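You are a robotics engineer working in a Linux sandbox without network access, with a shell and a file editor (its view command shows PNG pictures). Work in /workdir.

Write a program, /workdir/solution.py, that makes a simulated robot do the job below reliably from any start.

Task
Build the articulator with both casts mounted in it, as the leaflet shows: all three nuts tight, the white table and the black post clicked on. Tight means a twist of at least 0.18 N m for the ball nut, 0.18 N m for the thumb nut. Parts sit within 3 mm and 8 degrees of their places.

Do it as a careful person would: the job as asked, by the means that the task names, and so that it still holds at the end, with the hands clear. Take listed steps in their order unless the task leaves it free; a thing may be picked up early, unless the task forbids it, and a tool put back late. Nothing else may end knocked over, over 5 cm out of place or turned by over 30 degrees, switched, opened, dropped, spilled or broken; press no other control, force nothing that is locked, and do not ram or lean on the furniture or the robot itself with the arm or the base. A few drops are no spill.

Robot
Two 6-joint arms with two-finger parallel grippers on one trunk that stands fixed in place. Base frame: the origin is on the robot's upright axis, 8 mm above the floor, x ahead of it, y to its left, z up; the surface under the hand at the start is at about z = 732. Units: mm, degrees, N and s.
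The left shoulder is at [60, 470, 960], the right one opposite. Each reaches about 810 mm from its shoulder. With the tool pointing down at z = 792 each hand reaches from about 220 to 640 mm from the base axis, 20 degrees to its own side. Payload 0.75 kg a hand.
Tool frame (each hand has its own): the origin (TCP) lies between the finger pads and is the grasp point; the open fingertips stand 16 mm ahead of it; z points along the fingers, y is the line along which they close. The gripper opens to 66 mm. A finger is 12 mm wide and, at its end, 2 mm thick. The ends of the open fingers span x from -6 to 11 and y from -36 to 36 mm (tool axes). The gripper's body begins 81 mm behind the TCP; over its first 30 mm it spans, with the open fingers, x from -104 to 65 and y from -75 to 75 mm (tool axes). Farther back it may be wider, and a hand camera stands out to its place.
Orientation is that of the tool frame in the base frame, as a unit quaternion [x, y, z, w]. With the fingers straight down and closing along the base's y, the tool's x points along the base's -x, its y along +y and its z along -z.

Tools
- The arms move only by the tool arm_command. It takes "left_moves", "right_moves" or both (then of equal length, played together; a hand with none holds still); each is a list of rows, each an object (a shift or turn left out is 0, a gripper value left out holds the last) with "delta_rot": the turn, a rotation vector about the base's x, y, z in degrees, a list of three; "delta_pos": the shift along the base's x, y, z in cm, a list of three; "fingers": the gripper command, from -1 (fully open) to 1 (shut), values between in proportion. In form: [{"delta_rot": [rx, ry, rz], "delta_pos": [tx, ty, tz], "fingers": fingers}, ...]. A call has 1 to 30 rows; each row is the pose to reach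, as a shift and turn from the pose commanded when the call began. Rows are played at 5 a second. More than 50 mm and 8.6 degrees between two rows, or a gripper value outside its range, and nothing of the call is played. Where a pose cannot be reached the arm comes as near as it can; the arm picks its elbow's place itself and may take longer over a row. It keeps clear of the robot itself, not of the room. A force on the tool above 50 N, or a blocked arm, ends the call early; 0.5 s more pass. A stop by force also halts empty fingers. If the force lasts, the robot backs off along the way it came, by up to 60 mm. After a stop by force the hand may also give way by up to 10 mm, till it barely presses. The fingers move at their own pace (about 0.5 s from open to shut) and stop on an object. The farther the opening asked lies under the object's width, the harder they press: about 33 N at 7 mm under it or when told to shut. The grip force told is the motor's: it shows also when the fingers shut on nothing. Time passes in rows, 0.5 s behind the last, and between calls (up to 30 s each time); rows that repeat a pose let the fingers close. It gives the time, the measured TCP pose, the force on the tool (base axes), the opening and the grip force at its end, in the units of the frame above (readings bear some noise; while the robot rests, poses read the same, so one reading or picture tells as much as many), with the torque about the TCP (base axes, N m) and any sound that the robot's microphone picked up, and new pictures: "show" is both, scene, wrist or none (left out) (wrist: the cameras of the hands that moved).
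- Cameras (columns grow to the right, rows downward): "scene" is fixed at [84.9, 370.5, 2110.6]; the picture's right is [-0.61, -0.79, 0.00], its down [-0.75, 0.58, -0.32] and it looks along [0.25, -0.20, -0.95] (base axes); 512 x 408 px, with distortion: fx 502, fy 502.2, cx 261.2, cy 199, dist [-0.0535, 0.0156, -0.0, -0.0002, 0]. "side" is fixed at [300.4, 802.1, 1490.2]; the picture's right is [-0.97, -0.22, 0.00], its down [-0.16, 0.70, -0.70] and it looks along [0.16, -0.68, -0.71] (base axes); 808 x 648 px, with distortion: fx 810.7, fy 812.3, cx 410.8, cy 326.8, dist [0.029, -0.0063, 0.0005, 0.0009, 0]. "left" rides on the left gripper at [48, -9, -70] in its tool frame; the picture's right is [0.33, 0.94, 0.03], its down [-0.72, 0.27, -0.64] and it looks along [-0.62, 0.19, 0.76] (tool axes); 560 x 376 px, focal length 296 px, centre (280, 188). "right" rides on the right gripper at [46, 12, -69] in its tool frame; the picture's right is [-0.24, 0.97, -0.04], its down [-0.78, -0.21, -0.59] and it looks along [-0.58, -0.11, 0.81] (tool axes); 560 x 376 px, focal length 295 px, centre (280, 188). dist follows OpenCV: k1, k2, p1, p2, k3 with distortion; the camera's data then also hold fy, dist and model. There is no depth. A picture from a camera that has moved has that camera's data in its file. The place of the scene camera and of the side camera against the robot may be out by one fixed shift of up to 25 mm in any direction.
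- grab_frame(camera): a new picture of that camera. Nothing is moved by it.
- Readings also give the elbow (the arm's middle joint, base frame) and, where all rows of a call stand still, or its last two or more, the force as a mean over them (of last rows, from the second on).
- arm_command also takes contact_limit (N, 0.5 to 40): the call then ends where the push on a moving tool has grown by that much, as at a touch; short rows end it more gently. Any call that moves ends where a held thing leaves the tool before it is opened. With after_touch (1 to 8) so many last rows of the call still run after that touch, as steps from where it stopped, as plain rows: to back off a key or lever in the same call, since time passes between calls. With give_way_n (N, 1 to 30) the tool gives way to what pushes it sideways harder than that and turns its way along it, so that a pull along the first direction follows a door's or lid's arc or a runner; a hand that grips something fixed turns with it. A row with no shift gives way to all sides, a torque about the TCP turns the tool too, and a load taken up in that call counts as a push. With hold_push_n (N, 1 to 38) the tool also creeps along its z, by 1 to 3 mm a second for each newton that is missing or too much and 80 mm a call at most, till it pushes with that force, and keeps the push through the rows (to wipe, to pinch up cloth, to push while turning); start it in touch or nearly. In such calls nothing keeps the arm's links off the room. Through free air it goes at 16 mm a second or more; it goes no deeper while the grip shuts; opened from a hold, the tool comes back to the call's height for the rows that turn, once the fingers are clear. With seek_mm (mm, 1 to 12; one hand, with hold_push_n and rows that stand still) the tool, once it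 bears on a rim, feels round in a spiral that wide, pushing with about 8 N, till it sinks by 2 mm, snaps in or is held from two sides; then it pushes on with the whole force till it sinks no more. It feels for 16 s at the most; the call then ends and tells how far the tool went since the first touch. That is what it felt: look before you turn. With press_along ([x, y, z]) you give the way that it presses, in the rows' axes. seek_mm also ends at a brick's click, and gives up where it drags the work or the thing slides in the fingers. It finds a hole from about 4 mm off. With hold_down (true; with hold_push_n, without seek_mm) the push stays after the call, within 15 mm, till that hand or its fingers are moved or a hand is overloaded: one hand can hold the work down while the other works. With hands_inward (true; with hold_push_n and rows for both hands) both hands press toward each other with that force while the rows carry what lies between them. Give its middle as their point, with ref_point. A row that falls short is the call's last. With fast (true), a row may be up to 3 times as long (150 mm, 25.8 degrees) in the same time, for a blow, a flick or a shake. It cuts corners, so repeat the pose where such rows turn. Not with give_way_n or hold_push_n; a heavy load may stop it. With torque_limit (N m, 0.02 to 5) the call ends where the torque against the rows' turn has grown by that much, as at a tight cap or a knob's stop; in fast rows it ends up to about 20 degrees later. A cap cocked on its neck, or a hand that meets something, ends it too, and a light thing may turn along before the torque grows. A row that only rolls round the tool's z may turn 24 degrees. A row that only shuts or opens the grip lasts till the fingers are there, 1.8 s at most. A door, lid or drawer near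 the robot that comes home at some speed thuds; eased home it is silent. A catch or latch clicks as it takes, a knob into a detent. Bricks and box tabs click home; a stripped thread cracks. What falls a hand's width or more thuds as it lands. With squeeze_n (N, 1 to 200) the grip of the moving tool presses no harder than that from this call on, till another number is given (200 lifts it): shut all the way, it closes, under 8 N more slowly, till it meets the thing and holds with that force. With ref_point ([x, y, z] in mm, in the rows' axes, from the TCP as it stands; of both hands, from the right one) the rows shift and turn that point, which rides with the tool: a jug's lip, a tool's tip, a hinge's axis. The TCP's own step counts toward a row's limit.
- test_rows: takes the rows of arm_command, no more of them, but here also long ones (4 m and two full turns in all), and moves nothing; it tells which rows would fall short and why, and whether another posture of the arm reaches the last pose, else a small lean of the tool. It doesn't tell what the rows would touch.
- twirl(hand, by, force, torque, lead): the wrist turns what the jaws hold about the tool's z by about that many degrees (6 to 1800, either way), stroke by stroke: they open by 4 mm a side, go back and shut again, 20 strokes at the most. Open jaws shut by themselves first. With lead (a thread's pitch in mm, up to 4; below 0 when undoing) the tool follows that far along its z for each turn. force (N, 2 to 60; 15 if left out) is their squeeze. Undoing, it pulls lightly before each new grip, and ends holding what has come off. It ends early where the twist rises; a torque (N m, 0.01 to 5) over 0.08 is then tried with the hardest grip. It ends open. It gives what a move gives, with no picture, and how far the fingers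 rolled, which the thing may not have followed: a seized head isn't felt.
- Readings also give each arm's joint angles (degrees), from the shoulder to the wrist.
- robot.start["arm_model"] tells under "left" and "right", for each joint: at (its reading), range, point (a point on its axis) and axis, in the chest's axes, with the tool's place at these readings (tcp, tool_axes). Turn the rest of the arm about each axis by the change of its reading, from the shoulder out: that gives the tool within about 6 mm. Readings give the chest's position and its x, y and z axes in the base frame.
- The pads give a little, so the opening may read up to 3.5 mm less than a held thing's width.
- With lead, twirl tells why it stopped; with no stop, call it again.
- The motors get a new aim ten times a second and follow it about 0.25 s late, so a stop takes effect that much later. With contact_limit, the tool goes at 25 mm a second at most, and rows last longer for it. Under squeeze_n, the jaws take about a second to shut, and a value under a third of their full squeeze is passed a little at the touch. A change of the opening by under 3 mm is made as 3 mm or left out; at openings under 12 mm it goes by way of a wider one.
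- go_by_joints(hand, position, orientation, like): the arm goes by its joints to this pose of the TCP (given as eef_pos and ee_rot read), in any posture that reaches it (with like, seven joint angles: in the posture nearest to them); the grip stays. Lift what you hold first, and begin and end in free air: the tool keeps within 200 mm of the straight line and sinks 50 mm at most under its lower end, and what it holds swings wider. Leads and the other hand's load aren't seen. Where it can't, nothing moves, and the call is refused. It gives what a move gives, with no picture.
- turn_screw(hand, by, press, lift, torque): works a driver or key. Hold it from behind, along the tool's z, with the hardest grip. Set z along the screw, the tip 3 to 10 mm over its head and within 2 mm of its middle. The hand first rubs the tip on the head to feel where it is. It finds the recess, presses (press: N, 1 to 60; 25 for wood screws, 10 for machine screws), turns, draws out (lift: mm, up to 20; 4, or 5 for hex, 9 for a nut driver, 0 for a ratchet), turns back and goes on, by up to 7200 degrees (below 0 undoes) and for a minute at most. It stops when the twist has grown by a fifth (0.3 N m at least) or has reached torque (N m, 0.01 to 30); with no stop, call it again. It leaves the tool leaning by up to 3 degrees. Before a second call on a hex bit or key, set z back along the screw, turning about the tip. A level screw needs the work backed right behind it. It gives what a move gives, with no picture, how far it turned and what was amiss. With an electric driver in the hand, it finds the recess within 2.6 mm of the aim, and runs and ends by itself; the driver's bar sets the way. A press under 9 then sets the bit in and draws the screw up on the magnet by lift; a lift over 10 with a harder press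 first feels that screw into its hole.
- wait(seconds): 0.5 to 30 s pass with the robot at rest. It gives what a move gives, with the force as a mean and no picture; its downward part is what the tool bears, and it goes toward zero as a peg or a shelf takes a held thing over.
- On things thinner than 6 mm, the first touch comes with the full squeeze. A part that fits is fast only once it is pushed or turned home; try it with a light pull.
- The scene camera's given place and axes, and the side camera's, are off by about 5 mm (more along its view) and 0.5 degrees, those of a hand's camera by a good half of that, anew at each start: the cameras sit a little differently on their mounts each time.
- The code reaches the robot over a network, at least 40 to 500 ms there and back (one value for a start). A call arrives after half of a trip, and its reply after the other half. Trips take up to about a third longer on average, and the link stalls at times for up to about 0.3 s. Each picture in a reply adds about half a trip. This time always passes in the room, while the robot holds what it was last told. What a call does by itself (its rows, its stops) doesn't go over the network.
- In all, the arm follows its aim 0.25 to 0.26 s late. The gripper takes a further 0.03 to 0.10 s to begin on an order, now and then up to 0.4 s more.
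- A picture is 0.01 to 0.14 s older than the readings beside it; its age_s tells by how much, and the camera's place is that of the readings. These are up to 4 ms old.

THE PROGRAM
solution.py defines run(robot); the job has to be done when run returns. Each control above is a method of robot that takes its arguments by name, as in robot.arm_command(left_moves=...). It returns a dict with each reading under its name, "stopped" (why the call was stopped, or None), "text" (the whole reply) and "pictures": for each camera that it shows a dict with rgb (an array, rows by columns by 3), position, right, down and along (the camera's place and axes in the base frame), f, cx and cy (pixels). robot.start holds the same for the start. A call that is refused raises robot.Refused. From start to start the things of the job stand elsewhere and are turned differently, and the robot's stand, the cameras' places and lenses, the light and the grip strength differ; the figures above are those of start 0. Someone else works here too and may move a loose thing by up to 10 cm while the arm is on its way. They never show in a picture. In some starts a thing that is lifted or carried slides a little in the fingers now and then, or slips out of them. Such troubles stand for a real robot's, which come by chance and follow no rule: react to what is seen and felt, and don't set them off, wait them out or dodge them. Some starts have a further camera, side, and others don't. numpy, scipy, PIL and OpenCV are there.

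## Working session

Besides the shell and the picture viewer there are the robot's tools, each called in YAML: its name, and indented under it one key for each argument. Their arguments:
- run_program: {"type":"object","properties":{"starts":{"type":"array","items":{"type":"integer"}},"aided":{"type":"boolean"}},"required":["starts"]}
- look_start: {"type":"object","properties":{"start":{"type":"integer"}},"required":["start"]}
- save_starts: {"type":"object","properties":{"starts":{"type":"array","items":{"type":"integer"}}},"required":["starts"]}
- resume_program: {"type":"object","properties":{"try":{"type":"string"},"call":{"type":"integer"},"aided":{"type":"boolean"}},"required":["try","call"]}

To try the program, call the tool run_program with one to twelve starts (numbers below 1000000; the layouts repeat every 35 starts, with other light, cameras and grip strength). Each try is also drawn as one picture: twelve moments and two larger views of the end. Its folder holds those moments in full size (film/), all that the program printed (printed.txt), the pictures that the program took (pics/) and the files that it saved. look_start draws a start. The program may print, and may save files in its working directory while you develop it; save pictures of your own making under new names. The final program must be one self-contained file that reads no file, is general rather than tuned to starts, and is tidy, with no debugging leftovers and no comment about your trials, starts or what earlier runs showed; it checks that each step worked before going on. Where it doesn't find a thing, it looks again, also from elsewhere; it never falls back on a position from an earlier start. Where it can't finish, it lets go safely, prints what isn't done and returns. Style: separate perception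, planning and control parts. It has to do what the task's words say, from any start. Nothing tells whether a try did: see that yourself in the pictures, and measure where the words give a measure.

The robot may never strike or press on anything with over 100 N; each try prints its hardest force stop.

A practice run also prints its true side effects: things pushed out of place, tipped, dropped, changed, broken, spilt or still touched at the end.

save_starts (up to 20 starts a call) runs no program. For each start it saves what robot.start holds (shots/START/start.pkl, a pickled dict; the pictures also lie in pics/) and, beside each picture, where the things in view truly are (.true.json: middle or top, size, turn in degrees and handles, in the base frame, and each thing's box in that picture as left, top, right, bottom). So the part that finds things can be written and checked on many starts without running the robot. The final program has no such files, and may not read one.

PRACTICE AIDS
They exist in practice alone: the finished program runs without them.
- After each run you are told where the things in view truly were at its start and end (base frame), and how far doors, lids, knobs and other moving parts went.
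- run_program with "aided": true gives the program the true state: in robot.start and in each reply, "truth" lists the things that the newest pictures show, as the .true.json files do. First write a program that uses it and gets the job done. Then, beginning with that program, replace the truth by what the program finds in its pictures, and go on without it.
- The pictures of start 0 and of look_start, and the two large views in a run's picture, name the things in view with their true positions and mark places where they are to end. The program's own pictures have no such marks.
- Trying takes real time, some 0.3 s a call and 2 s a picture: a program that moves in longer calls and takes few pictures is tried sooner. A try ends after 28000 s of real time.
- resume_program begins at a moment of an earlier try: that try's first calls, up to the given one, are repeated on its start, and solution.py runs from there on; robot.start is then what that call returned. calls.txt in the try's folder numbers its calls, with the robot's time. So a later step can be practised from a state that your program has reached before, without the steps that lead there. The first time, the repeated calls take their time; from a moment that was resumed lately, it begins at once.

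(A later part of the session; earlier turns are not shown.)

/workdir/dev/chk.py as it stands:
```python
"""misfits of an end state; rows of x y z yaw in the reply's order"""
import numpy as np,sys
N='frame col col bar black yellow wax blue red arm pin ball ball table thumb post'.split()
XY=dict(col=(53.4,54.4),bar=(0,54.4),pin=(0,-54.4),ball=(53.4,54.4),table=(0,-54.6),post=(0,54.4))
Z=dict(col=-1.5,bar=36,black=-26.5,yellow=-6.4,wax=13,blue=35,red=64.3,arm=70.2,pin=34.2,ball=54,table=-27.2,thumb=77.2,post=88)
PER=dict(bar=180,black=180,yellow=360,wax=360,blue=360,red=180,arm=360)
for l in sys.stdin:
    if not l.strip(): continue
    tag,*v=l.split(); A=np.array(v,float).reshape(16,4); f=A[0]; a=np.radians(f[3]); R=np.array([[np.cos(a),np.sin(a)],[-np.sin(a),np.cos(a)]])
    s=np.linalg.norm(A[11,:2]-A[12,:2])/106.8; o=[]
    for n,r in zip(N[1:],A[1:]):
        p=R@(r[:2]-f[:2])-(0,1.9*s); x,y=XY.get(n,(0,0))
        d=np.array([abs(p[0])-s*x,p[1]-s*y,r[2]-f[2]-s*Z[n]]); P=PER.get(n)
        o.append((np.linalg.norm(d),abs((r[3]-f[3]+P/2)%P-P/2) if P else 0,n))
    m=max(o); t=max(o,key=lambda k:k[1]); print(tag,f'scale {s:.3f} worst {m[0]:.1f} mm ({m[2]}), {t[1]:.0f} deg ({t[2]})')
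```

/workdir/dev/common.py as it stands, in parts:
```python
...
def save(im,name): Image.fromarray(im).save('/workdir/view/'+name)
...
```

View /workdir/runs/051_start181/film.png

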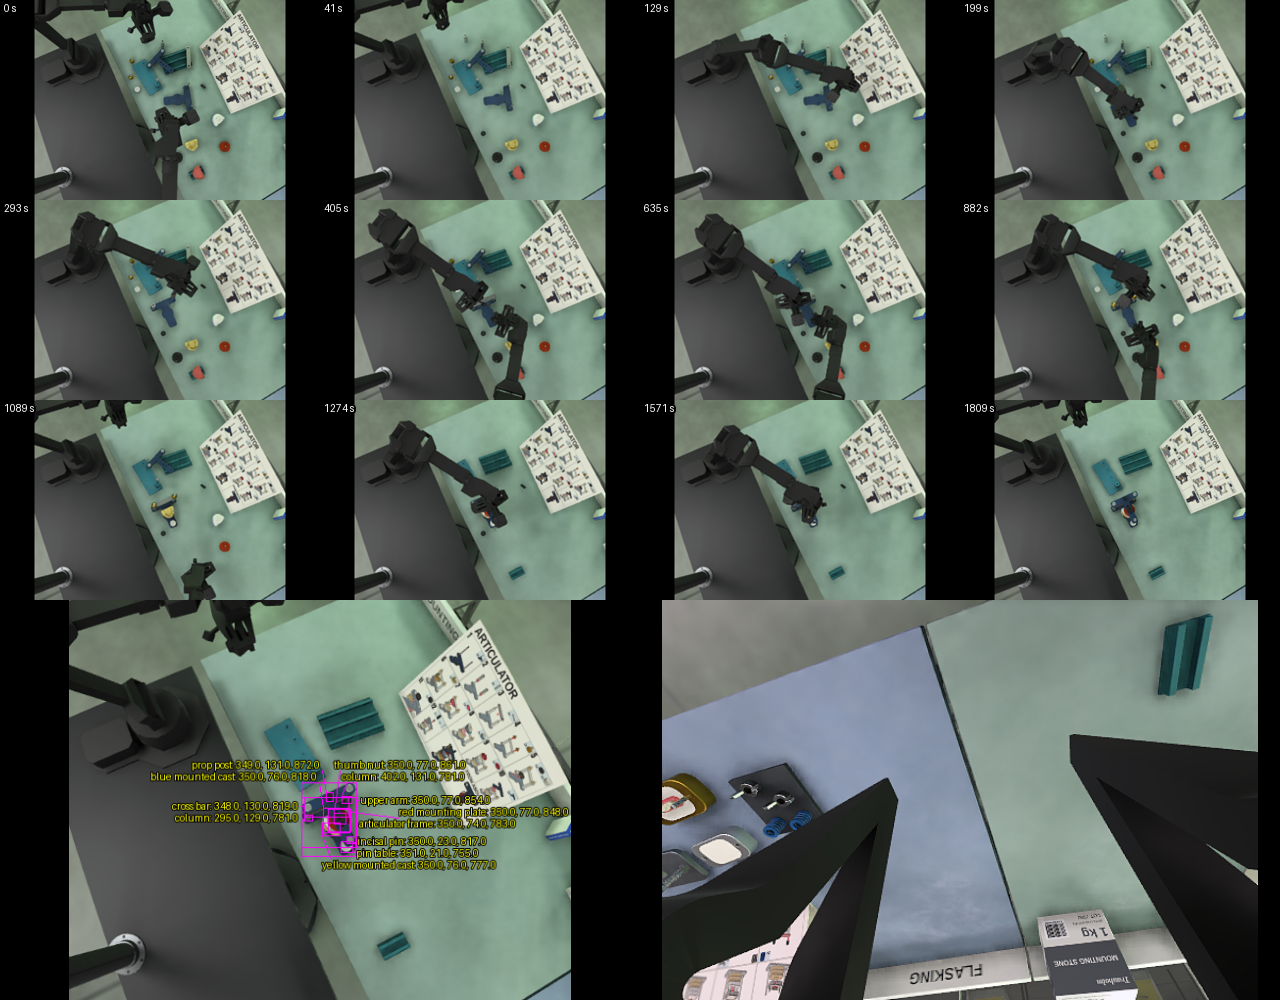

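run_program:
  starts: [187,188,189,190,191,192]

```text
start 187: the program ran to its end; ended at 1521 s after 608 calls; force stops 0; side effects: none; picture: runs/052_start187/film.png
truly, at the start (base frame, mm): articulator frame middle [302.0, -95.0, 794.0], turned -42.0 degrees; column middle [648.0, 145.0, 777.0], turned -110.0 degrees; column middle [545.0, -4.0, 777.0], turned 119.0 degrees; cross bar middle [591.0, 118.0, 766.0], turned -95.0 degrees; black mounting plate middle [430.0, -279.0, 752.0], turned -100.0 degrees; yellow mounted cast middle [355.0, -403.0, 763.0], turned 141.0 degrees; wax bite middle [330.0, -307.0, 764.0], turned -97.0 degrees; blue mounted cast middle [251.0, -222.0, 766.0], turned -14.0 degrees; red mounting plate middle [402.0, -476.0, 759.0], turned -8.0 degrees; upper arm middle [481.0, 146.0, 771.0], turned -98.0 degrees; incisal pin middle [327.0, 99.0, 808.0], turned -85.0 degrees; ball nut middle [342.0, 352.0, 758.0], turned -92.0 degrees; ball nut middle [477.0, 349.0, 758.0], turned 121.0 degrees; pin table middle [540.0, -84.0, 751.0], turned 14.0 degrees; thumb nut middle [522.0, 268.0, 752.0], turned 10.0 degrees; prop post middle [309.0, 165.0, 761.0], turned 78.0 degrees
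truly, at the end (base frame, mm): articulator frame middle [313.0, -24.0, 794.0], turned 44.0 degrees; column middle [312.0, 52.0, 792.0], turned -67.0 degrees; column middle [236.0, -21.0, 792.0], turned -22.0 degrees; cross bar middle [275.0, 15.0, 829.0], turned -136.0 degrees; black mounting plate middle [311.0, -23.0, 768.0], turned -136.0 degrees; yellow mounted cast middle [311.0, -23.0, 788.0], turned 45.0 degrees; wax bite middle [311.0, -22.0, 807.0], turned 44.0 degrees; blue mounted cast middle [311.0, -22.0, 829.0], turned 43.0 degrees; red mounting plate middle [311.0, -22.0, 858.0], turned 43.0 degrees; upper arm middle [311.0, -22.0, 863.0], turned 44.0 degrees; incisal pin middle [349.0, -61.0, 828.0], turned -17.0 degrees; ball nut middle [237.0, -22.0, 847.0], turned -19.0 degrees; ball nut middle [312.0, 52.0, 847.0], turned -57.0 degrees; pin table middle [349.0, -61.0, 767.0], turned -105.0 degrees; thumb nut middle [311.0, -22.0, 870.0], turned 29.0 degrees; prop post middle [274.0, 16.0, 881.0], turned 80.0 degrees
The articulator is built.

start 188: the program ran to its end; ended at 1753 s after 722 calls; force stops 0; side effects: none; picture: runs/052_start188/film.png
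truly, at the start (base frame, mm): articulator frame middle [490.0, 10.0, 795.0], turned 147.0 degrees; column middle [502.0, 378.0, 778.0], turned 15.0 degrees; column middle [301.0, 115.0, 778.0], turned -168.0 degrees; cross bar middle [634.0, 193.0, 769.0], turned 100.0 degrees; black mounting plate middle [392.0, -212.0, 754.0], turned 65.0 degrees; yellow mounted cast middle [240.0, -218.0, 765.0], turned 149.0 degrees; wax bite middle [302.0, -115.0, 767.0], turned -81.0 degrees; blue mounted cast middle [560.0, -269.0, 767.0], turned 166.0 degrees; red mounting plate middle [333.0, -353.0, 760.0], turned 117.0 degrees; upper arm middle [506.0, 247.0, 774.0], turned -138.0 degrees; incisal pin middle [407.0, 215.0, 809.0], turned -97.0 degrees; ball nut middle [364.0, 40.0, 760.0], turned -34.0 degrees; ball nut middle [368.0, 417.0, 760.0], turned -169.0 degrees; pin table middle [647.0, 319.0, 753.0], turned -65.0 degrees; thumb nut middle [351.0, -25.0, 754.0], turned 3.0 degrees; prop post middle [297.0, 180.0, 753.0], turned -5.0 degrees
truly, at the end (base frame, mm): articulator frame middle [405.0, 82.0, 795.0], turned 16.0 degrees; column middle [439.0, 148.0, 793.0], turned -113.0 degrees; column middle [342.0, 120.0, 793.0], turned 159.0 degrees; cross bar middle [391.0, 134.0, 829.0], turned 16.0 degrees; black mounting plate middle [404.0, 84.0, 769.0], turned -165.0 degrees; yellow mounted cast middle [404.0, 84.0, 789.0], turned 15.0 degrees; wax bite middle [404.0, 84.0, 807.0], turned 14.0 degrees; blue mounted cast middle [404.0, 83.0, 828.0], turned 13.0 degrees; red mounting plate middle [404.0, 83.0, 857.0], turned 13.0 degrees; upper arm middle [404.0, 84.0, 862.0], turned 15.0 degrees; incisal pin middle [418.0, 34.0, 827.0], turned -30.0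 degrees; ball nut middle [341.0, 120.0, 846.0], turned -170.0 degrees; ball nut middle [440.0, 148.0, 846.0], turned 76.0 degrees; pin table middle [419.0, 34.0, 768.0], turned -67.0 degrees; thumb nut middle [404.0, 83.0, 869.0], turned -83.0 degrees; prop post middle [390.0, 133.0, 879.0], turned -22.0 degrees
The articulator is built.

start 189: the program ran to its end; ended at 1635 s after 673 calls; force stops 0; side effects: none; picture: runs/052_start189/film.png
truly, at the start (base frame, mm): articulator frame middle [457.0, -1.0, 790.0], turned 7.0 degrees; column middle [393.0, 203.0, 783.0], turned -150.0 degrees; column middle [299.0, 238.0, 773.0], turned 74.0 degrees; cross bar middle [610.0, 257.0, 762.0], turned 96.0 degrees; black mounting plate middle [436.0, -122.0, 749.0], turned -64.0 degrees; yellow mounted cast middle [520.0, -129.0, 759.0], turned -144.0 degrees; wax bite middle [625.0, -299.0, 760.0], turned -99.0 degrees; blue mounted cast middle [586.0, 66.0, 762.0], turned 120.0 degrees; red mounting plate middle [664.0, -203.0, 755.0], turned 71.0 degrees; upper arm middle [492.0, 265.0, 767.0], turned 154.0 degrees; incisal pin middle [403.0, 165.0, 805.0], turned -108.0 degrees; ball nut middle [456.0, 405.0, 754.0], turned 163.0 degrees; ball nut middle [403.0, 387.0, 754.0], turned 43.0 degrees; pin table middle [326.0, 28.0, 748.0], turned 51.0 degrees; thumb nut middle [312.0, 154.0, 748.0], turned 172.0 degrees; prop post middle [306.0, 361.0, 748.0], turned -10.0 degrees
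truly, at the end (base frame, mm): articulator frame middle [378.0, 41.0, 790.0], turned 31.0 degrees; column middle [305.0, 61.0, 789.0], turned -63.0 degrees; column middle [395.0, 115.0, 789.0], turned -149.0 degrees; cross bar middle [350.0, 88.0, 826.0], turned 31.0 degrees; black mounting plate middle [377.0, 43.0, 764.0], turned 31.0 degrees; yellow mounted cast middle [377.0, 43.0, 784.0], turned 31.0 degrees; wax bite middle [377.0, 43.0, 803.0], turned 31.0 degrees; blue mounted cast middle [377.0, 43.0, 825.0], turned 31.0 degrees; red mounting plate middle [377.0, 43.0, 854.0], turned 30.0 degrees; upper arm middle [377.0, 43.0, 860.0], turned 31.0 degrees; incisal pin middle [404.0, -3.0, 824.0], turned 13.0 degrees; ball nut middle [395.0, 115.0, 843.0], turned 129.0 degrees; ball nut middle [305.0, 61.0, 843.0], turned -155.0 degrees; pin table middle [405.0, -3.0, 763.0], turned -125.0 degrees; thumb nut middle [377.0, 43.0, 866.0], turned 55.0 degrees; prop post middle [350.0, 88.0, 877.0], turned -97.0 degrees
The articulator is built.

start 190: the program ran to its end; ended at 2134 s after 813 calls; force stops 1, the hardest at 50 N; side effects: none; picture: runs/052_start190/film.png
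truly, at the start (base frame, mm): articulator frame middle [469.0, -5.0, 790.0], turned -96.0 degrees; column middle [367.0, 407.0, 772.0], turned -170.0 degrees; column middle [626.0, 174.0, 772.0], turned 24.0 degrees; cross bar middle [604.0, 264.0, 759.0], turned 115.0 degrees; black mounting plate middle [425.0, -277.0, 747.0], turned -142.0 degrees; yellow mounted cast middle [644.0, -299.0, 758.0], turned -163.0 degrees; wax bite middle [401.0, -184.0, 759.0], turned -101.0 degrees; blue mounted cast middle [724.0, -207.0, 761.0], turned -84.0 degrees; red mounting plate middle [597.0, 27.0, 753.0], turned 155.0 degrees; upper arm middle [496.0, 229.0, 772.0], turned -168.0 degrees; incisal pin middle [391.0, 195.0, 805.0], turned -91.0 degrees; ball nut middle [583.0, 133.0, 752.0], turned 10.0 degrees; ball nut middle [520.0, 362.0, 752.0], turned 78.0 degrees; pin table middle [409.0, 461.0, 746.0], turned -12.0 degrees; thumb nut middle [304.0, 146.0, 746.0], turned 16.0 degrees; prop post middle [289.0, 281.0, 746.0], turned 156.0 degrees
truly, at the end (base frame, mm): articulator frame middle [344.0, 36.0, 790.0], turned -13.0 degrees; column middle [304.0, 104.0, 788.0], turned -169.0 degrees; column middle [410.0, 79.0, 788.0], turned -124.0 degrees; cross bar middle [358.0, 92.0, 827.0], turned -13.0 degrees; black mounting plate middle [345.0, 38.0, 763.0], turned 166.0 degrees; yellow mounted cast middle [345.0, 38.0, 784.0], turned -14.0 degrees; wax bite middle [344.0, 39.0, 803.0], turned -15.0 degrees; blue mounted cast middle [344.0, 38.0, 826.0], turned -16.0 degrees; red mounting plate middle [344.0, 39.0, 857.0], turned 165.0 degrees; upper arm middle [344.0, 38.0, 863.0], turned -14.0 degrees; incisal pin middle [330.0, -16.0, 825.0],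 turned -57.0 degrees; ball nut middle [304.0, 105.0, 846.0], turned 36.0 degrees; ball nut middle [411.0, 79.0, 846.0], turned 157.0 degrees; pin table middle [332.0, -17.0, 762.0], turned -117.0 degrees; thumb nut middle [344.0, 39.0, 869.0], turned 53.0 degrees; prop post middle [358.0, 92.0, 881.0], turned 16.0 degrees
Setback: the left arm was stopped: stopped in row 7 (left hand): the held thing left the tool; the commanded pose is now the measured one.
Setback: the left arm was stopped: stopped in row 7 (left hand): the held thing left the tool; the commanded pose is now the measured one.
Setback: the left arm was stopped: stopped in row 6 (left hand): the held thing left the tool; the commanded pose is now the measured one.
Setback: the yellow cast has been moved.
Setback: the fingers did not close on the thumb nut.
The articulator is built.

start 191: the program ran to its end; ended at 1813 s after 680 calls; force stops 0; side effects: none; picture: runs/052_start191/film.png
truly, at the start (base frame, mm): articulator frame middle [424.0, -141.0, 797.0], turned -2.0 degrees; column middle [308.0, 21.0, 780.0], turned -26.0 degrees; column middle [476.0, 79.0, 780.0], turned 165.0 degrees; cross bar middle [551.0, 161.0, 766.0], turned 82.0 degrees; black mounting plate middle [270.0, -351.0, 754.0], turned 72.0 degrees; yellow mounted cast middle [324.0, -435.0, 765.0], turned -42.0 degrees; wax bite middle [299.0, -245.0, 767.0], turned -128.0 degrees; blue mounted cast middle [274.0, -148.0, 768.0], turned 44.0 degrees; red mounting plate middle [462.0, -358.0, 760.0], turned -143.0 degrees; upper arm middle [454.0, 183.0, 772.0], turned -101.0 degrees; incisal pin middle [331.0, 130.0, 812.0], turned -97.0 degrees; ball nut middle [386.0, 9.0, 759.0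], turned 109.0 degrees; ball nut middle [475.0, 10.0, 759.0], turned -122.0 degrees; pin table middle [452.0, 337.0, 753.0], turned -87.0 degrees; thumb nut middle [227.0, 97.0, 753.0], turned 164.0 degrees; prop post middle [273.0, 76.0, 753.0], turned -60.0 degrees
truly, at the end (base frame, mm): articulator frame middle [383.0, -72.0, 797.0], turned 117.0 degrees; column middle [356.0, -147.0, 796.0], turned -44.0 degrees; column middle [306.0, -49.0, 796.0], turned 19.0 degrees; cross bar middle [331.0, -98.0, 834.0], turned 117.0 degrees; black mounting plate middle [381.0, -73.0, 770.0], turned 117.0 degrees; yellow mounted cast middle [381.0, -73.0, 791.0], turned 116.0 degrees; wax bite middle [381.0, -73.0, 811.0], turned 116.0 degrees; blue mounted cast middle [381.0, -73.0, 833.0], turned 116.0 degrees; red mounting plate middle [382.0, -73.0, 864.0], turned 114.0 degrees; upper arm middle [381.0, -73.0, 870.0], turned 117.0 degrees; incisal pin middle [432.0, -48.0, 832.0], turned -123.0 degrees; ball nut middle [356.0, -147.0, 853.0], turned -110.0 degrees; ball nut middle [306.0, -49.0, 853.0], turned -174.0 degrees; pin table middle [431.0, -47.0, 769.0], turned 123.0 degrees; thumb nut middle [382.0, -73.0, 877.0], turned 138.0 degrees; prop post middle [332.0, -98.0, 888.0], turned -65.0 degrees
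Setback: the left arm was stopped: stopped in row 8 (left hand): the held thing left the tool; the commanded pose is now the measured one.
The articulator is built.

start 192: the program ran to its end; ended at 1741 s after 713 calls; force stops 0; side effects: none; picture: runs/052_start192/film.png
truly, at the start (base frame, mm): articulator frame middle [385.0, -113.0, 786.0], turned 20.0 degrees; column middle [382.0, 248.0, 769.0], turned 110.0 degrees; column middle [565.0, 61.0, 769.0], turned 103.0 degrees; cross bar middle [564.0, 170.0, 758.0], turned -88.0 degrees; black mounting plate middle [355.0, -482.0, 744.0], turned 177.0 degrees; yellow mounted cast middle [564.0, -348.0, 754.0], turned 103.0 degrees; wax bite middle [351.0, -291.0, 757.0], turned -67.0 degrees; blue mounted cast middle [524.0, -21.0, 757.0], turned 53.0 degrees; red mounting plate middle [481.0, -333.0, 750.0], turned 20.0 degrees; upper arm middle [460.0, 128.0, 765.0], turned 178.0 degrees; incisal pin middle [335.0, 80.0, 801.0], turned -79.0 degrees; ball nut middle [209.0, 292.0, 749.0], turned 119.0 degrees; ball nut middle [562.0, 289.0, 749.0], turned 153.0 degrees; pin table middle [258.0, 61.0, 743.0], turned -9.0 degrees; thumb nut middle [219.0, 359.0, 743.0], turned -179.0 degrees; prop post middle [495.0, 303.0, 742.0], turned -138.0 degrees
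truly, at the end (base frame, mm): articulator frame middle [306.0, -38.0, 786.0], turned 13.0 degrees; column middle [241.0, 5.0, 784.0], turned 61.0 degrees; column middle [346.0, 29.0, 784.0], turned 172.0 degrees; cross bar middle [294.0, 17.0, 822.0], turned -167.0 degrees; black mounting plate middle [305.0, -36.0, 759.0], turned -167.0 degrees; yellow mounted cast middle [305.0, -36.0, 780.0], turned 12.0 degrees; wax bite middle [304.0, -36.0, 799.0], turned 12.0 degrees; blue mounted cast middle [304.0, -37.0, 822.0], turned 11.0 degrees; red mounting plate middle [304.0, -36.0, 851.0], turned 10.0 degrees; upper arm middle [304.0, -36.0, 857.0], turned 12.0 degrees; incisal pin middle [316.0, -89.0, 821.0], turned 162.0 degrees; ball nut middle [241.0, 5.0, 841.0], turned 44.0 degrees; ball nut middle [346.0, 29.0, 841.0], turned -77.0 degrees; pin table middle [317.0, -90.0, 758.0], turned 112.0 degrees; thumb nut middle [304.0, -36.0, 864.0], turned 165.0 degrees; prop post middle [293.0, 17.0, 875.0], turned 43.0 degrees
The articulator is built.
```

```bash
cd /workdir; python dev/chk.py <<'E'
187 313 -24 794 44 312 52 792 0 236 -21 792 0 275 15 829 -136 311 -23 768 -136 311 -23 788 45 311 -22 807 44 311 -22 829 43 311 -22 858 43 311 -22 863 44 349 -61 828 0 237 -22 847 0 312 52 847 0 349 -61 767 0 311 -22 870 0 274 16 881 0
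188 405 82 795 16 439 148 793 0 342 120 793 0 391 134 829 16 404 84 769 -165 404 84 789 15 404 84 807 14 404 83 828 13 404 83 857 13 404 84 862 15 418 34 827 0 341 120 846 0 440 148 846 0 419 34 768 0 404 83 869 0 390 133 879 0
189 378 41 790 31 305 61 789 0 395 115 789 0 350 88 826 31 377 43 764 31 377 43 784 31 377 43 803 31 377 43 825 31 377 43 854 30 377 43 860 31 404 -3 824 0 395 115 843 0 305 61 843 0 405 -3 763 0 377 43 866 0 350 88 877 0
190 344 36 790 -13 304 104 788 0 410 79 788 0 358 92 827 -13 345 38 763 166 345 38 784 -14 344 39 803 -15 344 38 826 -16 344 39 857 165 344 38 863 -14 330 -16 825 0 304 105 846 0 411 79 846 0 332 -17 762 0 344 39 869 0 358 92 881 0
191 383 -72 797 117 356 -147 796 0 306 -49 796 0 331 -98 834 117 381 -73 770 117 381 -73 791 116 381 -73 811 116 381 -73 833 116 382 -73 864 114 381 -73 870 117 432 -48 832 0 356 -147 853 0 306 -49 853 0 431 -47 769 0 382 -73 877 0 332 -98 888 0
192 306 -38 786 13 241 5 784 0 346 29 784 0 294 17 822 -167 305 -36 759 -167 305 -36 780 12 304 -36 799 12 304 -37 822 11 304 -36 851 10 304 -36 857 12 316 -89 821 0 241 5 841 0 346 29 841 0 317 -90 758 0 304 -36 864 0 293 17 875 0
E
ls runs/052_start190/pics | tail -8; cd runs; python -c "
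from PIL import Image
import glob
im=Image.new('RGB',(1680,1504//1))
ds=sorted(glob.glob('05[12]_*'))
for i,d in enumerate(ds):
    f=sorted(glob.glob(d+'/pics/*.png'))[-1]
    im.paste(Image.open(f).convert('RGB').resize((560,376)),(560*(i%3),376*(i//3)))
im.save('/workdir/view/a.png')"
```

```text
187 scale 0.987 worst 1.5 mm (ball), 1 deg (yellow)
188 scale 0.963 worst 1.5 mm (col), 3 deg (blue)
189 scale 0.983 worst 1.1 mm (arm), 1 deg (red)
190 scale 1.031 worst 2.0 mm (pin), 3 deg (blue)
191 scale 1.030 worst 1.1 mm (red), 3 deg (red)
192 scale 1.009 worst 2.1 mm (pin), 3 deg (red)
860_left.json
860_left.png
861_left.json
861_left.png
869_left.json
869_left.png
873_left.json
873_left.png
```

View /workdir/view/a.png

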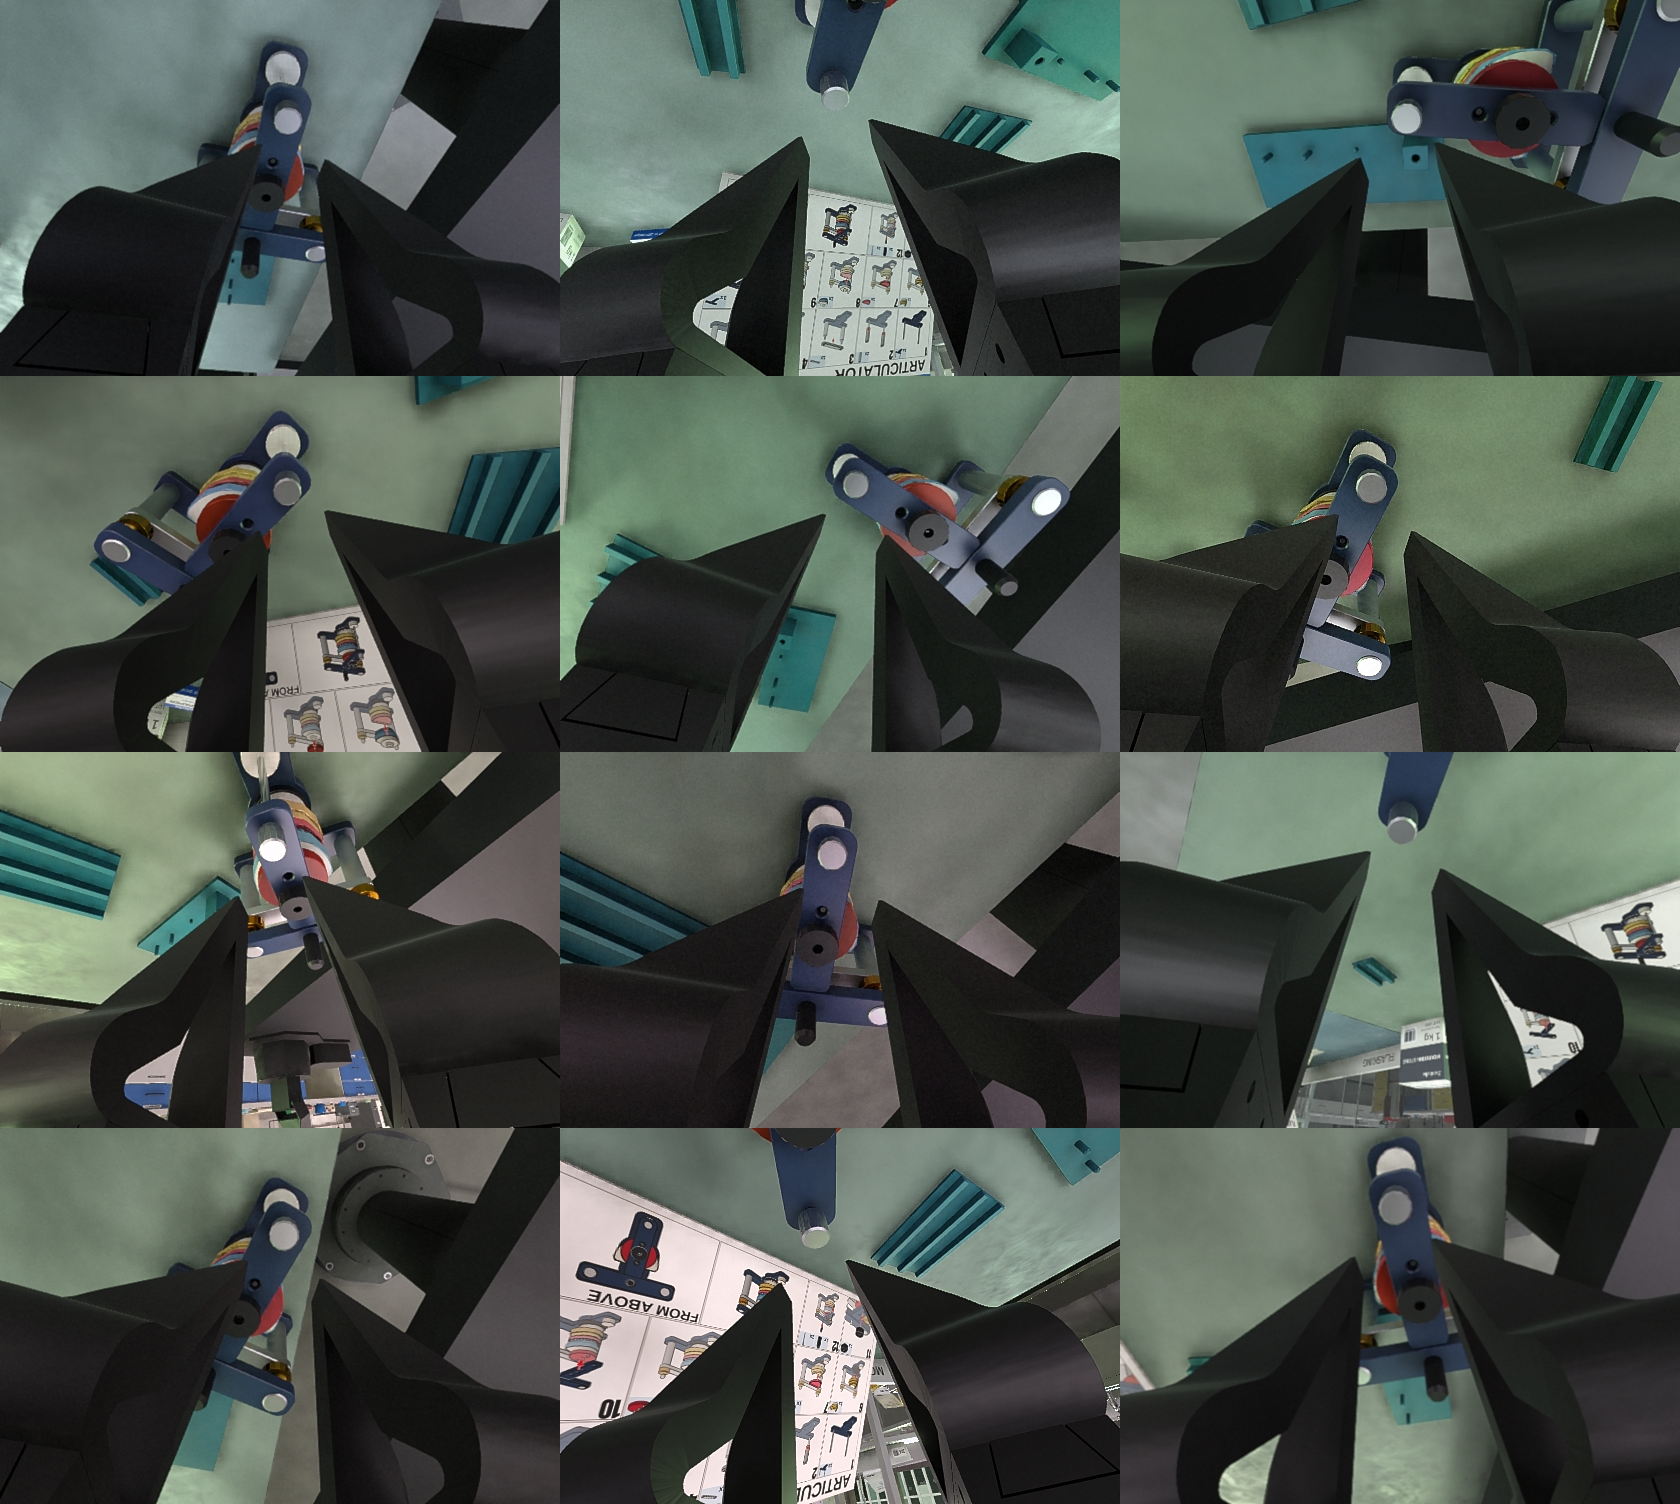

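run_program:
  starts: [193,194,195,196,197,198]

```text
start 193: the program ran to its end; ended at 2146 s after 795 calls; force stops 0; side effects: none; picture: runs/053_start193/film.png
truly, at the start (base frame, mm): articulator frame middle [475.0, -108.0, 793.0], turned -96.0 degrees; column middle [369.0, 328.0, 776.0], turned 13.0 degrees; column middle [302.0, -38.0, 776.0], turned -102.0 degrees; cross bar middle [586.0, 138.0, 765.0], turned 115.0 degrees; black mounting plate middle [302.0, -327.0, 751.0], turned 179.0 degrees; yellow mounted cast middle [284.0, -131.0, 762.0], turned -23.0 degrees; wax bite middle [426.0, -280.0, 764.0], turned 58.0 degrees; blue mounted cast middle [264.0, -414.0, 764.0], turned 94.0 degrees; red mounting plate middle [468.0, -383.0, 757.0], turned -166.0 degrees; upper arm middle [459.0, 147.0, 771.0], turned -175.0 degrees; incisal pin middle [347.0, 70.0, 807.0], turned -91.0 degrees; ball nut middle [267.0, 13.0, 756.0], turned -143.0 degrees; ball nut middle [311.0, 314.0, 756.0], turned 120.0 degrees; pin table middle [458.0, 246.0, 750.0], turned -99.0 degrees; thumb nut middle [589.0, 233.0, 751.0], turned -73.0 degrees; prop post middle [324.0, 28.0, 750.0], turned -137.0 degrees
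truly, at the end (base frame, mm): articulator frame middle [412.0, -74.0, 793.0], turned -177.0 degrees; column middle [362.0, -132.0, 791.0], turned -135.0 degrees; column middle [467.0, -126.0, 791.0], turned 140.0 degrees; cross bar middle [414.0, -129.0, 828.0], turned -177.0 degrees; black mounting plate middle [412.0, -76.0, 766.0], turned -177.0 degrees; yellow mounted cast middle [412.0, -76.0, 786.0], turned -178.0 degrees; wax bite middle [412.0, -77.0, 806.0], turned -179.0 degrees; blue mounted cast middle [412.0, -76.0, 827.0], turned -179.0 degrees; red mounting plate middle [412.0, -76.0, 857.0], turned -179.0 degrees; upper arm middle [412.0, -76.0, 862.0], turned -177.0 degrees; incisal pin middle [409.0, -22.0, 826.0], turned -163.0 degrees; ball nut middle [467.0, -127.0, 846.0], turned 27.0 degrees; ball nut middle [362.0, -132.0, 846.0], turned -72.0 degrees; pin table middle [409.0, -22.0, 766.0], turned 130.0 degrees; thumb nut middle [412.0, -76.0, 869.0], turned 30.0 degrees; prop post middle [415.0, -129.0, 880.0], turned 87.0 degrees
Setback: no hand can bring the black post to its place.
The articulator is built.

start 194: the program ran to its end; ended at 1840 s after 659 calls; force stops 0; side effects: none; picture: runs/053_start194/film.png
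truly, at the start (base frame, mm): articulator frame middle [381.0, -117.0, 795.0], turned 160.0 degrees; column middle [527.0, 226.0, 779.0], turned -5.0 degrees; column middle [513.0, -107.0, 779.0], turned -125.0 degrees; cross bar middle [619.0, 66.0, 768.0], turned 86.0 degrees; black mounting plate middle [305.0, -265.0, 755.0], turned -16.0 degrees; yellow mounted cast middle [643.0, -418.0, 765.0], turned -77.0 degrees; wax bite middle [404.0, -316.0, 766.0], turned -95.0 degrees; blue mounted cast middle [535.0, -487.0, 768.0], turned -125.0 degrees; red mounting plate middle [540.0, -181.0, 761.0], turned 157.0 degrees; upper arm middle [514.0, 90.0, 773.0], turned -99.0 degrees; incisal pin middle [353.0, 57.0, 809.0], turned -93.0 degrees; ball nut middle [647.0, 192.0, 760.0], turned 53.0 degrees; ball nut middle [589.0, -71.0, 760.0], turned 5.0 degrees; pin table middle [422.0, 312.0, 754.0], turned -148.0 degrees; thumb nut middle [328.0, 118.0, 764.0], turned 123.0 degrees; prop post middle [372.0, -16.0, 754.0], turned 64.0 degrees
truly, at the end (base frame, mm): articulator frame middle [320.0, -99.0, 795.0], turned 165.0 degrees; column middle [256.0, -137.0, 794.0], turned -151.0 degrees; column middle [355.0, -163.0, 794.0], turned -82.0 degrees; cross bar middle [306.0, -150.0, 830.0], turned 165.0 degrees; black mounting plate middle [319.0, -101.0, 770.0], turned 165.0 degrees; yellow mounted cast middle [319.0, -101.0, 789.0], turned 165.0 degrees; wax bite middle [319.0, -101.0, 808.0], turned 164.0 degrees; blue mounted cast middle [320.0, -101.0, 829.0], turned 162.0 degrees; red mounting plate middle [320.0, -101.0, 857.0], turned 162.0 degrees; upper arm middle [320.0, -101.0, 863.0], turned 164.0 degrees; incisal pin middle [334.0,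 -50.0, 828.0], turned 146.0 degrees; ball nut middle [256.0, -138.0, 847.0], turned 37.0 degrees; ball nut middle [355.0, -164.0, 847.0], turned -17.0 degrees; pin table middle [332.0, -50.0, 769.0], turned -55.0 degrees; thumb nut middle [320.0, -101.0, 869.0], turned -116.0 degrees; prop post middle [306.0, -151.0, 880.0], turned -68.0 degrees
Setback: the right arm was stopped: stopped in row 9 (right hand): the held thing left the tool; the commanded pose is now the measured one.
Setback: the white table has been moved.
The articulator is built.

start 195: the program ran to its end; ended at 1793 s after 657 calls; force stops 0; side effects: none; picture: runs/053_start195/film.png
truly, at the start (base frame, mm): articulator frame middle [375.0, -5.0, 787.0], turned 97.0 degrees; column middle [466.0, 157.0, 769.0], turned 149.0 degrees; column middle [320.0, 302.0, 779.0], turned -61.0 degrees; cross bar middle [493.0, 278.0, 757.0], turned 84.0 degrees; black mounting plate middle [526.0, -187.0, 744.0], turned -129.0 degrees; yellow mounted cast middle [511.0, 40.0, 755.0], turned -109.0 degrees; wax bite middle [355.0, -352.0, 756.0], turned 108.0 degrees; blue mounted cast middle [513.0, -332.0, 758.0], turned -89.0 degrees; red mounting plate middle [687.0, -180.0, 750.0], turned 69.0 degrees; upper arm middle [395.0, 255.0, 763.0], turned 37.0 degrees; incisal pin middle [333.0, 183.0, 802.0], turned -83.0 degrees; ball nut middle [255.0, 321.0, 759.0], turned -19.0 degrees; ball nut middle [331.0, 415.0, 750.0], turned -97.0 degrees; pin table middle [526.0, 395.0, 743.0], turned -140.0 degrees; thumb nut middle [396.0, 377.0, 744.0], turned 116.0 degrees; prop post middle [318.0, 134.0, 743.0], turned -178.0 degrees
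truly, at the end (base frame, mm): articulator frame middle [329.0, 15.0, 787.0], turned 124.0 degrees; column middle [312.0, -61.0, 785.0], turned -88.0 degrees; column middle [252.0, 29.0, 785.0], turned -84.0 degrees; cross bar middle [282.0, -16.0, 823.0], turned -57.0 degrees; black mounting plate middle [328.0, 14.0, 760.0], turned -56.0 degrees; yellow mounted cast middle [328.0, 15.0, 780.0], turned 124.0 degrees; wax bite middle [327.0, 15.0, 800.0], turned 123.0 degrees; blue mounted cast middle [327.0, 15.0, 822.0], turned 123.0 degrees; red mounting plate middle [327.0, 15.0, 852.0], turned 124.0 degrees; upper arm middle [327.0, 14.0, 858.0], turned 124.0 degrees; incisal pin middle [372.0, 46.0, 821.0], turned 142.0 degrees; ball nut middle [312.0, -62.0, 842.0], turned 122.0 degrees; ball nut middle [252.0, 28.0, 842.0], turned -61.0 degrees; pin table middle [373.0, 44.0, 759.0], turned -54.0 degrees; thumb nut middle [327.0, 15.0, 865.0], turned 94.0 degrees; prop post middle [282.0, -17.0, 876.0], turned 60.0 degrees
Setback: the yellow cast has been moved.
The articulator is built.

start 196: the program ran to its end; ended at 442 s after 131 calls; force stops 0; side effects: none; picture: runs/053_start196/film.png
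truly, at the start (base frame, mm): articulator frame middle [439.0, -8.0, 781.0], turned 174.0 degrees; column middle [440.0, 351.0, 764.0], turned 107.0 degrees; column middle [328.0, -32.0, 764.0], turned -35.0 degrees; cross bar middle [663.0, 150.0, 751.0], turned 76.0 degrees; black mounting plate middle [457.0, -418.0, 739.0], turned -35.0 degrees; yellow mounted cast middle [498.0, -241.0, 750.0], turned 18.0 degrees; wax bite middle [372.0, -299.0, 752.0], turned 170.0 degrees; blue mounted cast middle [557.0, -143.0, 753.0], turned -148.0 degrees; red mounting plate middle [628.0, -294.0, 745.0], turned -27.0 degrees; upper arm middle [546.0, 175.0, 756.0], turned 170.0 degrees; incisal pin middle [415.0, 109.0, 796.0], turned -95.0 degrees; ball nut middle [358.0, 320.0, 744.0], turned 169.0 degrees; ball nut middle [635.0, 313.0, 744.0], turned 99.0 degrees; pin table middle [492.0, 320.0, 738.0], turned -17.0 degrees; thumb nut middle [412.0, 271.0, 748.0], turned -116.0 degrees; prop post middle [618.0, -66.0, 738.0], turned 22.0 degrees
truly, at the end (base frame, mm): articulator frame middle [399.0, -68.0, 781.0], turned 166.0 degrees; column middle [334.0, -111.0, 780.0], turned -38.0 degrees; column middle [437.0, -136.0, 780.0], turned 38.0 degrees; cross bar middle [691.0, 143.0, 736.0], turned 87.0 degrees; black mounting plate middle [457.0, -418.0, 739.0], turned -35.0 degrees; yellow mounted cast middle [498.0, -241.0, 750.0], turned 18.0 degrees; wax bite middle [372.0, -299.0, 752.0], turned 170.0 degrees; blue mounted cast middle [557.0, -143.0, 753.0], turned -148.0 degrees; red mounting plate middle [628.0, -294.0, 745.0], turned -27.0 degrees; upper arm middle [546.0, 175.0, 756.0], turned 170.0 degrees; incisal pin middle [415.0, 109.0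, 796.0], turned -95.0 degrees; ball nut middle [358.0, 320.0, 744.0], turned 169.0 degrees; ball nut middle [635.0, 313.0, 744.0], turned 99.0 degrees; pin table middle [492.0, 320.0, 738.0], turned -17.0 degrees; thumb nut middle [412.0, 271.0, 748.0], turned -116.0 degrees; prop post middle [618.0, -66.0, 738.0], turned 22.0 degrees
Setback: the fingers did not close on the cross bar.
Setback: the cross bar has been moved.
Setback: no hand can bring the cross bar to its place.
Setback: no hand can bring the cross bar to its place.
Setback: no hand can bring the cross bar to its place.
Setback: no hand can bring the cross bar to its place.
Setback: no hand can bring the cross bar to its place.
Giving up: too many setbacks in one step. Not done: cross bar, ball nut, ball nut, black plate, white table, yellow cast, wax bite, blue cast, red plate, upper arm, thumb nut, black post, incisal pin.

start 197: the program ran to its end; ended at 828 s after 205 calls; force stops 0; side effects: none; picture: runs/053_start197/film.png
truly, at the start (base frame, mm): articulator frame middle [494.0, -5.0, 786.0], turned -20.0 degrees; column middle [321.0, 428.0, 769.0], turned 7.0 degrees; column middle [282.0, 193.0, 779.0], turned 114.0 degrees; cross bar middle [549.0, 277.0, 757.0], turned -83.0 degrees; black mounting plate middle [454.0, -206.0, 744.0], turned -104.0 degrees; yellow mounted cast middle [308.0, 0.0, 755.0], turned -61.0 degrees; wax bite middle [395.0, -370.0, 757.0], turned 82.0 degrees; blue mounted cast middle [589.0, -142.0, 757.0], turned -166.0 degrees; red mounting plate middle [366.0, -199.0, 750.0], turned -94.0 degrees; upper arm middle [441.0, 287.0, 762.0], turned -89.0 degrees; incisal pin middle [319.0, 212.0, 801.0], turned -79.0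 degrees; ball nut middle [274.0, 424.0, 749.0], turned -118.0 degrees; ball nut middle [400.0, 147.0, 749.0], turned -52.0 degrees; pin table middle [381.0, 446.0, 743.0], turned 14.0 degrees; thumb nut middle [494.0, 170.0, 743.0], turned 64.0 degrees; prop post middle [579.0, 168.0, 743.0], turned -61.0 degrees
truly, at the end (base frame, mm): articulator frame middle [389.0, 39.0, 802.0], turned 114.0 degrees; column middle [321.0, 428.0, 769.0], turned 7.0 degrees; column middle [376.0, 173.0, 745.0], turned -155.0 degrees; cross bar middle [549.0, 277.0, 757.0], turned -83.0 degrees; black mounting plate middle [454.0, -206.0, 744.0], turned -104.0 degrees; yellow mounted cast middle [308.0, 0.0, 755.0], turned -61.0 degrees; wax bite middle [395.0, -370.0, 757.0], turned 82.0 degrees; blue mounted cast middle [589.0, -142.0, 757.0], turned -166.0 degrees; red mounting plate middle [366.0, -199.0, 750.0], turned -94.0 degrees; upper arm middle [441.0, 287.0, 762.0], turned -89.0 degrees; incisal pin middle [326.0, 212.0, 801.0], turned -77.0 degrees; ball nut middle [274.0, 424.0, 749.0], turned -118.0 degrees; ball nut middle [405.0, 163.0, 749.0], turned -51.0 degrees; pin table middle [381.0, 446.0, 743.0], turned 14.0 degrees; thumb nut middle [494.0, 170.0, 743.0], turned 64.0 degrees; prop post middle [579.0, 168.0, 743.0], turned -61.0 degrees
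Setback: something is in the way of the right hand.
Setback: something is in the way of the right hand.
Setback: the right arm was stopped: stopped in row 18 (right hand): the arm was blocked; the commanded pose is now the measured one.
Setback: the frame is nowhere to be seen.
Setback: the frame is nowhere to be seen.
Setback: the frame is nowhere to be seen.
Setback: the frame is nowhere to be seen.
Giving up: too many setbacks in one step. Not done: column, column, cross bar, ball nut, ball nut, black plate, white table, yellow cast, wax bite, blue cast, red plate, upper arm, thumb nut, black post, incisal pin.

start 198: the program ran to its end; ended at 1552 s after 600 calls; force stops 0; side effects: none; picture: runs/053_start198/film.png
truly, at the start (base frame, mm): articulator frame middle [445.0, -31.0, 800.0], turned -70.0 degrees; column middle [354.0, 79.0, 783.0], turned -146.0 degrees; column middle [366.0, 238.0, 793.0], turned 58.0 degrees; cross bar middle [582.0, 232.0, 770.0], turned -88.0 degrees; black mounting plate middle [370.0, -135.0, 757.0], turned 177.0 degrees; yellow mounted cast middle [421.0, -409.0, 768.0], turned 28.0 degrees; wax bite middle [424.0, -244.0, 769.0], turned -121.0 degrees; blue mounted cast middle [496.0, -136.0, 771.0], turned 15.0 degrees; red mounting plate middle [596.0, -299.0, 764.0], turned 9.0 degrees; upper arm middle [455.0, 188.0, 776.0], turned 69.0 degrees; incisal pin middle [359.0, 177.0, 815.0], turned -80.0 degrees; ball nut middle [307.0, 40.0, 763.0], turned -19.0 degrees; ball nut middle [482.0, 111.0, 763.0], turned -177.0 degrees; pin table middle [312.0, -68.0, 756.0], turned 130.0 degrees; thumb nut middle [430.0, 317.0, 757.0], turned -4.0 degrees; prop post middle [575.0, 87.0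, 756.0], turned 82.0 degrees
truly, at the end (base frame, mm): articulator frame middle [391.0, 33.0, 800.0], turned -30.0 degrees; column middle [372.0, 109.0, 798.0], turned 124.0 degrees; column middle [466.0, 55.0, 798.0], turned 11.0 degrees; cross bar middle [419.0, 82.0, 837.0], turned 150.0 degrees; black mounting plate middle [392.0, 35.0, 773.0], turned -30.0 degrees; yellow mounted cast middle [392.0, 35.0, 794.0], turned -31.0 degrees; wax bite middle [391.0, 35.0, 813.0], turned -31.0 degrees; blue mounted cast middle [391.0, 35.0, 836.0], turned -32.0 degrees; red mounting plate middle [391.0, 34.0, 866.0], turned 148.0 degrees; upper arm middle [391.0, 35.0, 872.0], turned -30.0 degrees; incisal pin middle [363.0, -13.0, 835.0], turned -134.0 degrees; ball nut middle [372.0, 109.0, 855.0], turned 86.0 degrees; ball nut middle [466.0, 55.0, 855.0], turned -49.0 degrees; pin table middle [364.0, -13.0, 772.0], turned 85.0 degrees; thumb nut middle [391.0, 34.0, 878.0], turned -142.0 degrees; prop post middle [419.0, 82.0, 889.0], turned -98.0 degrees
Setback: the thumb nut has been moved.
The articulator is built.
```

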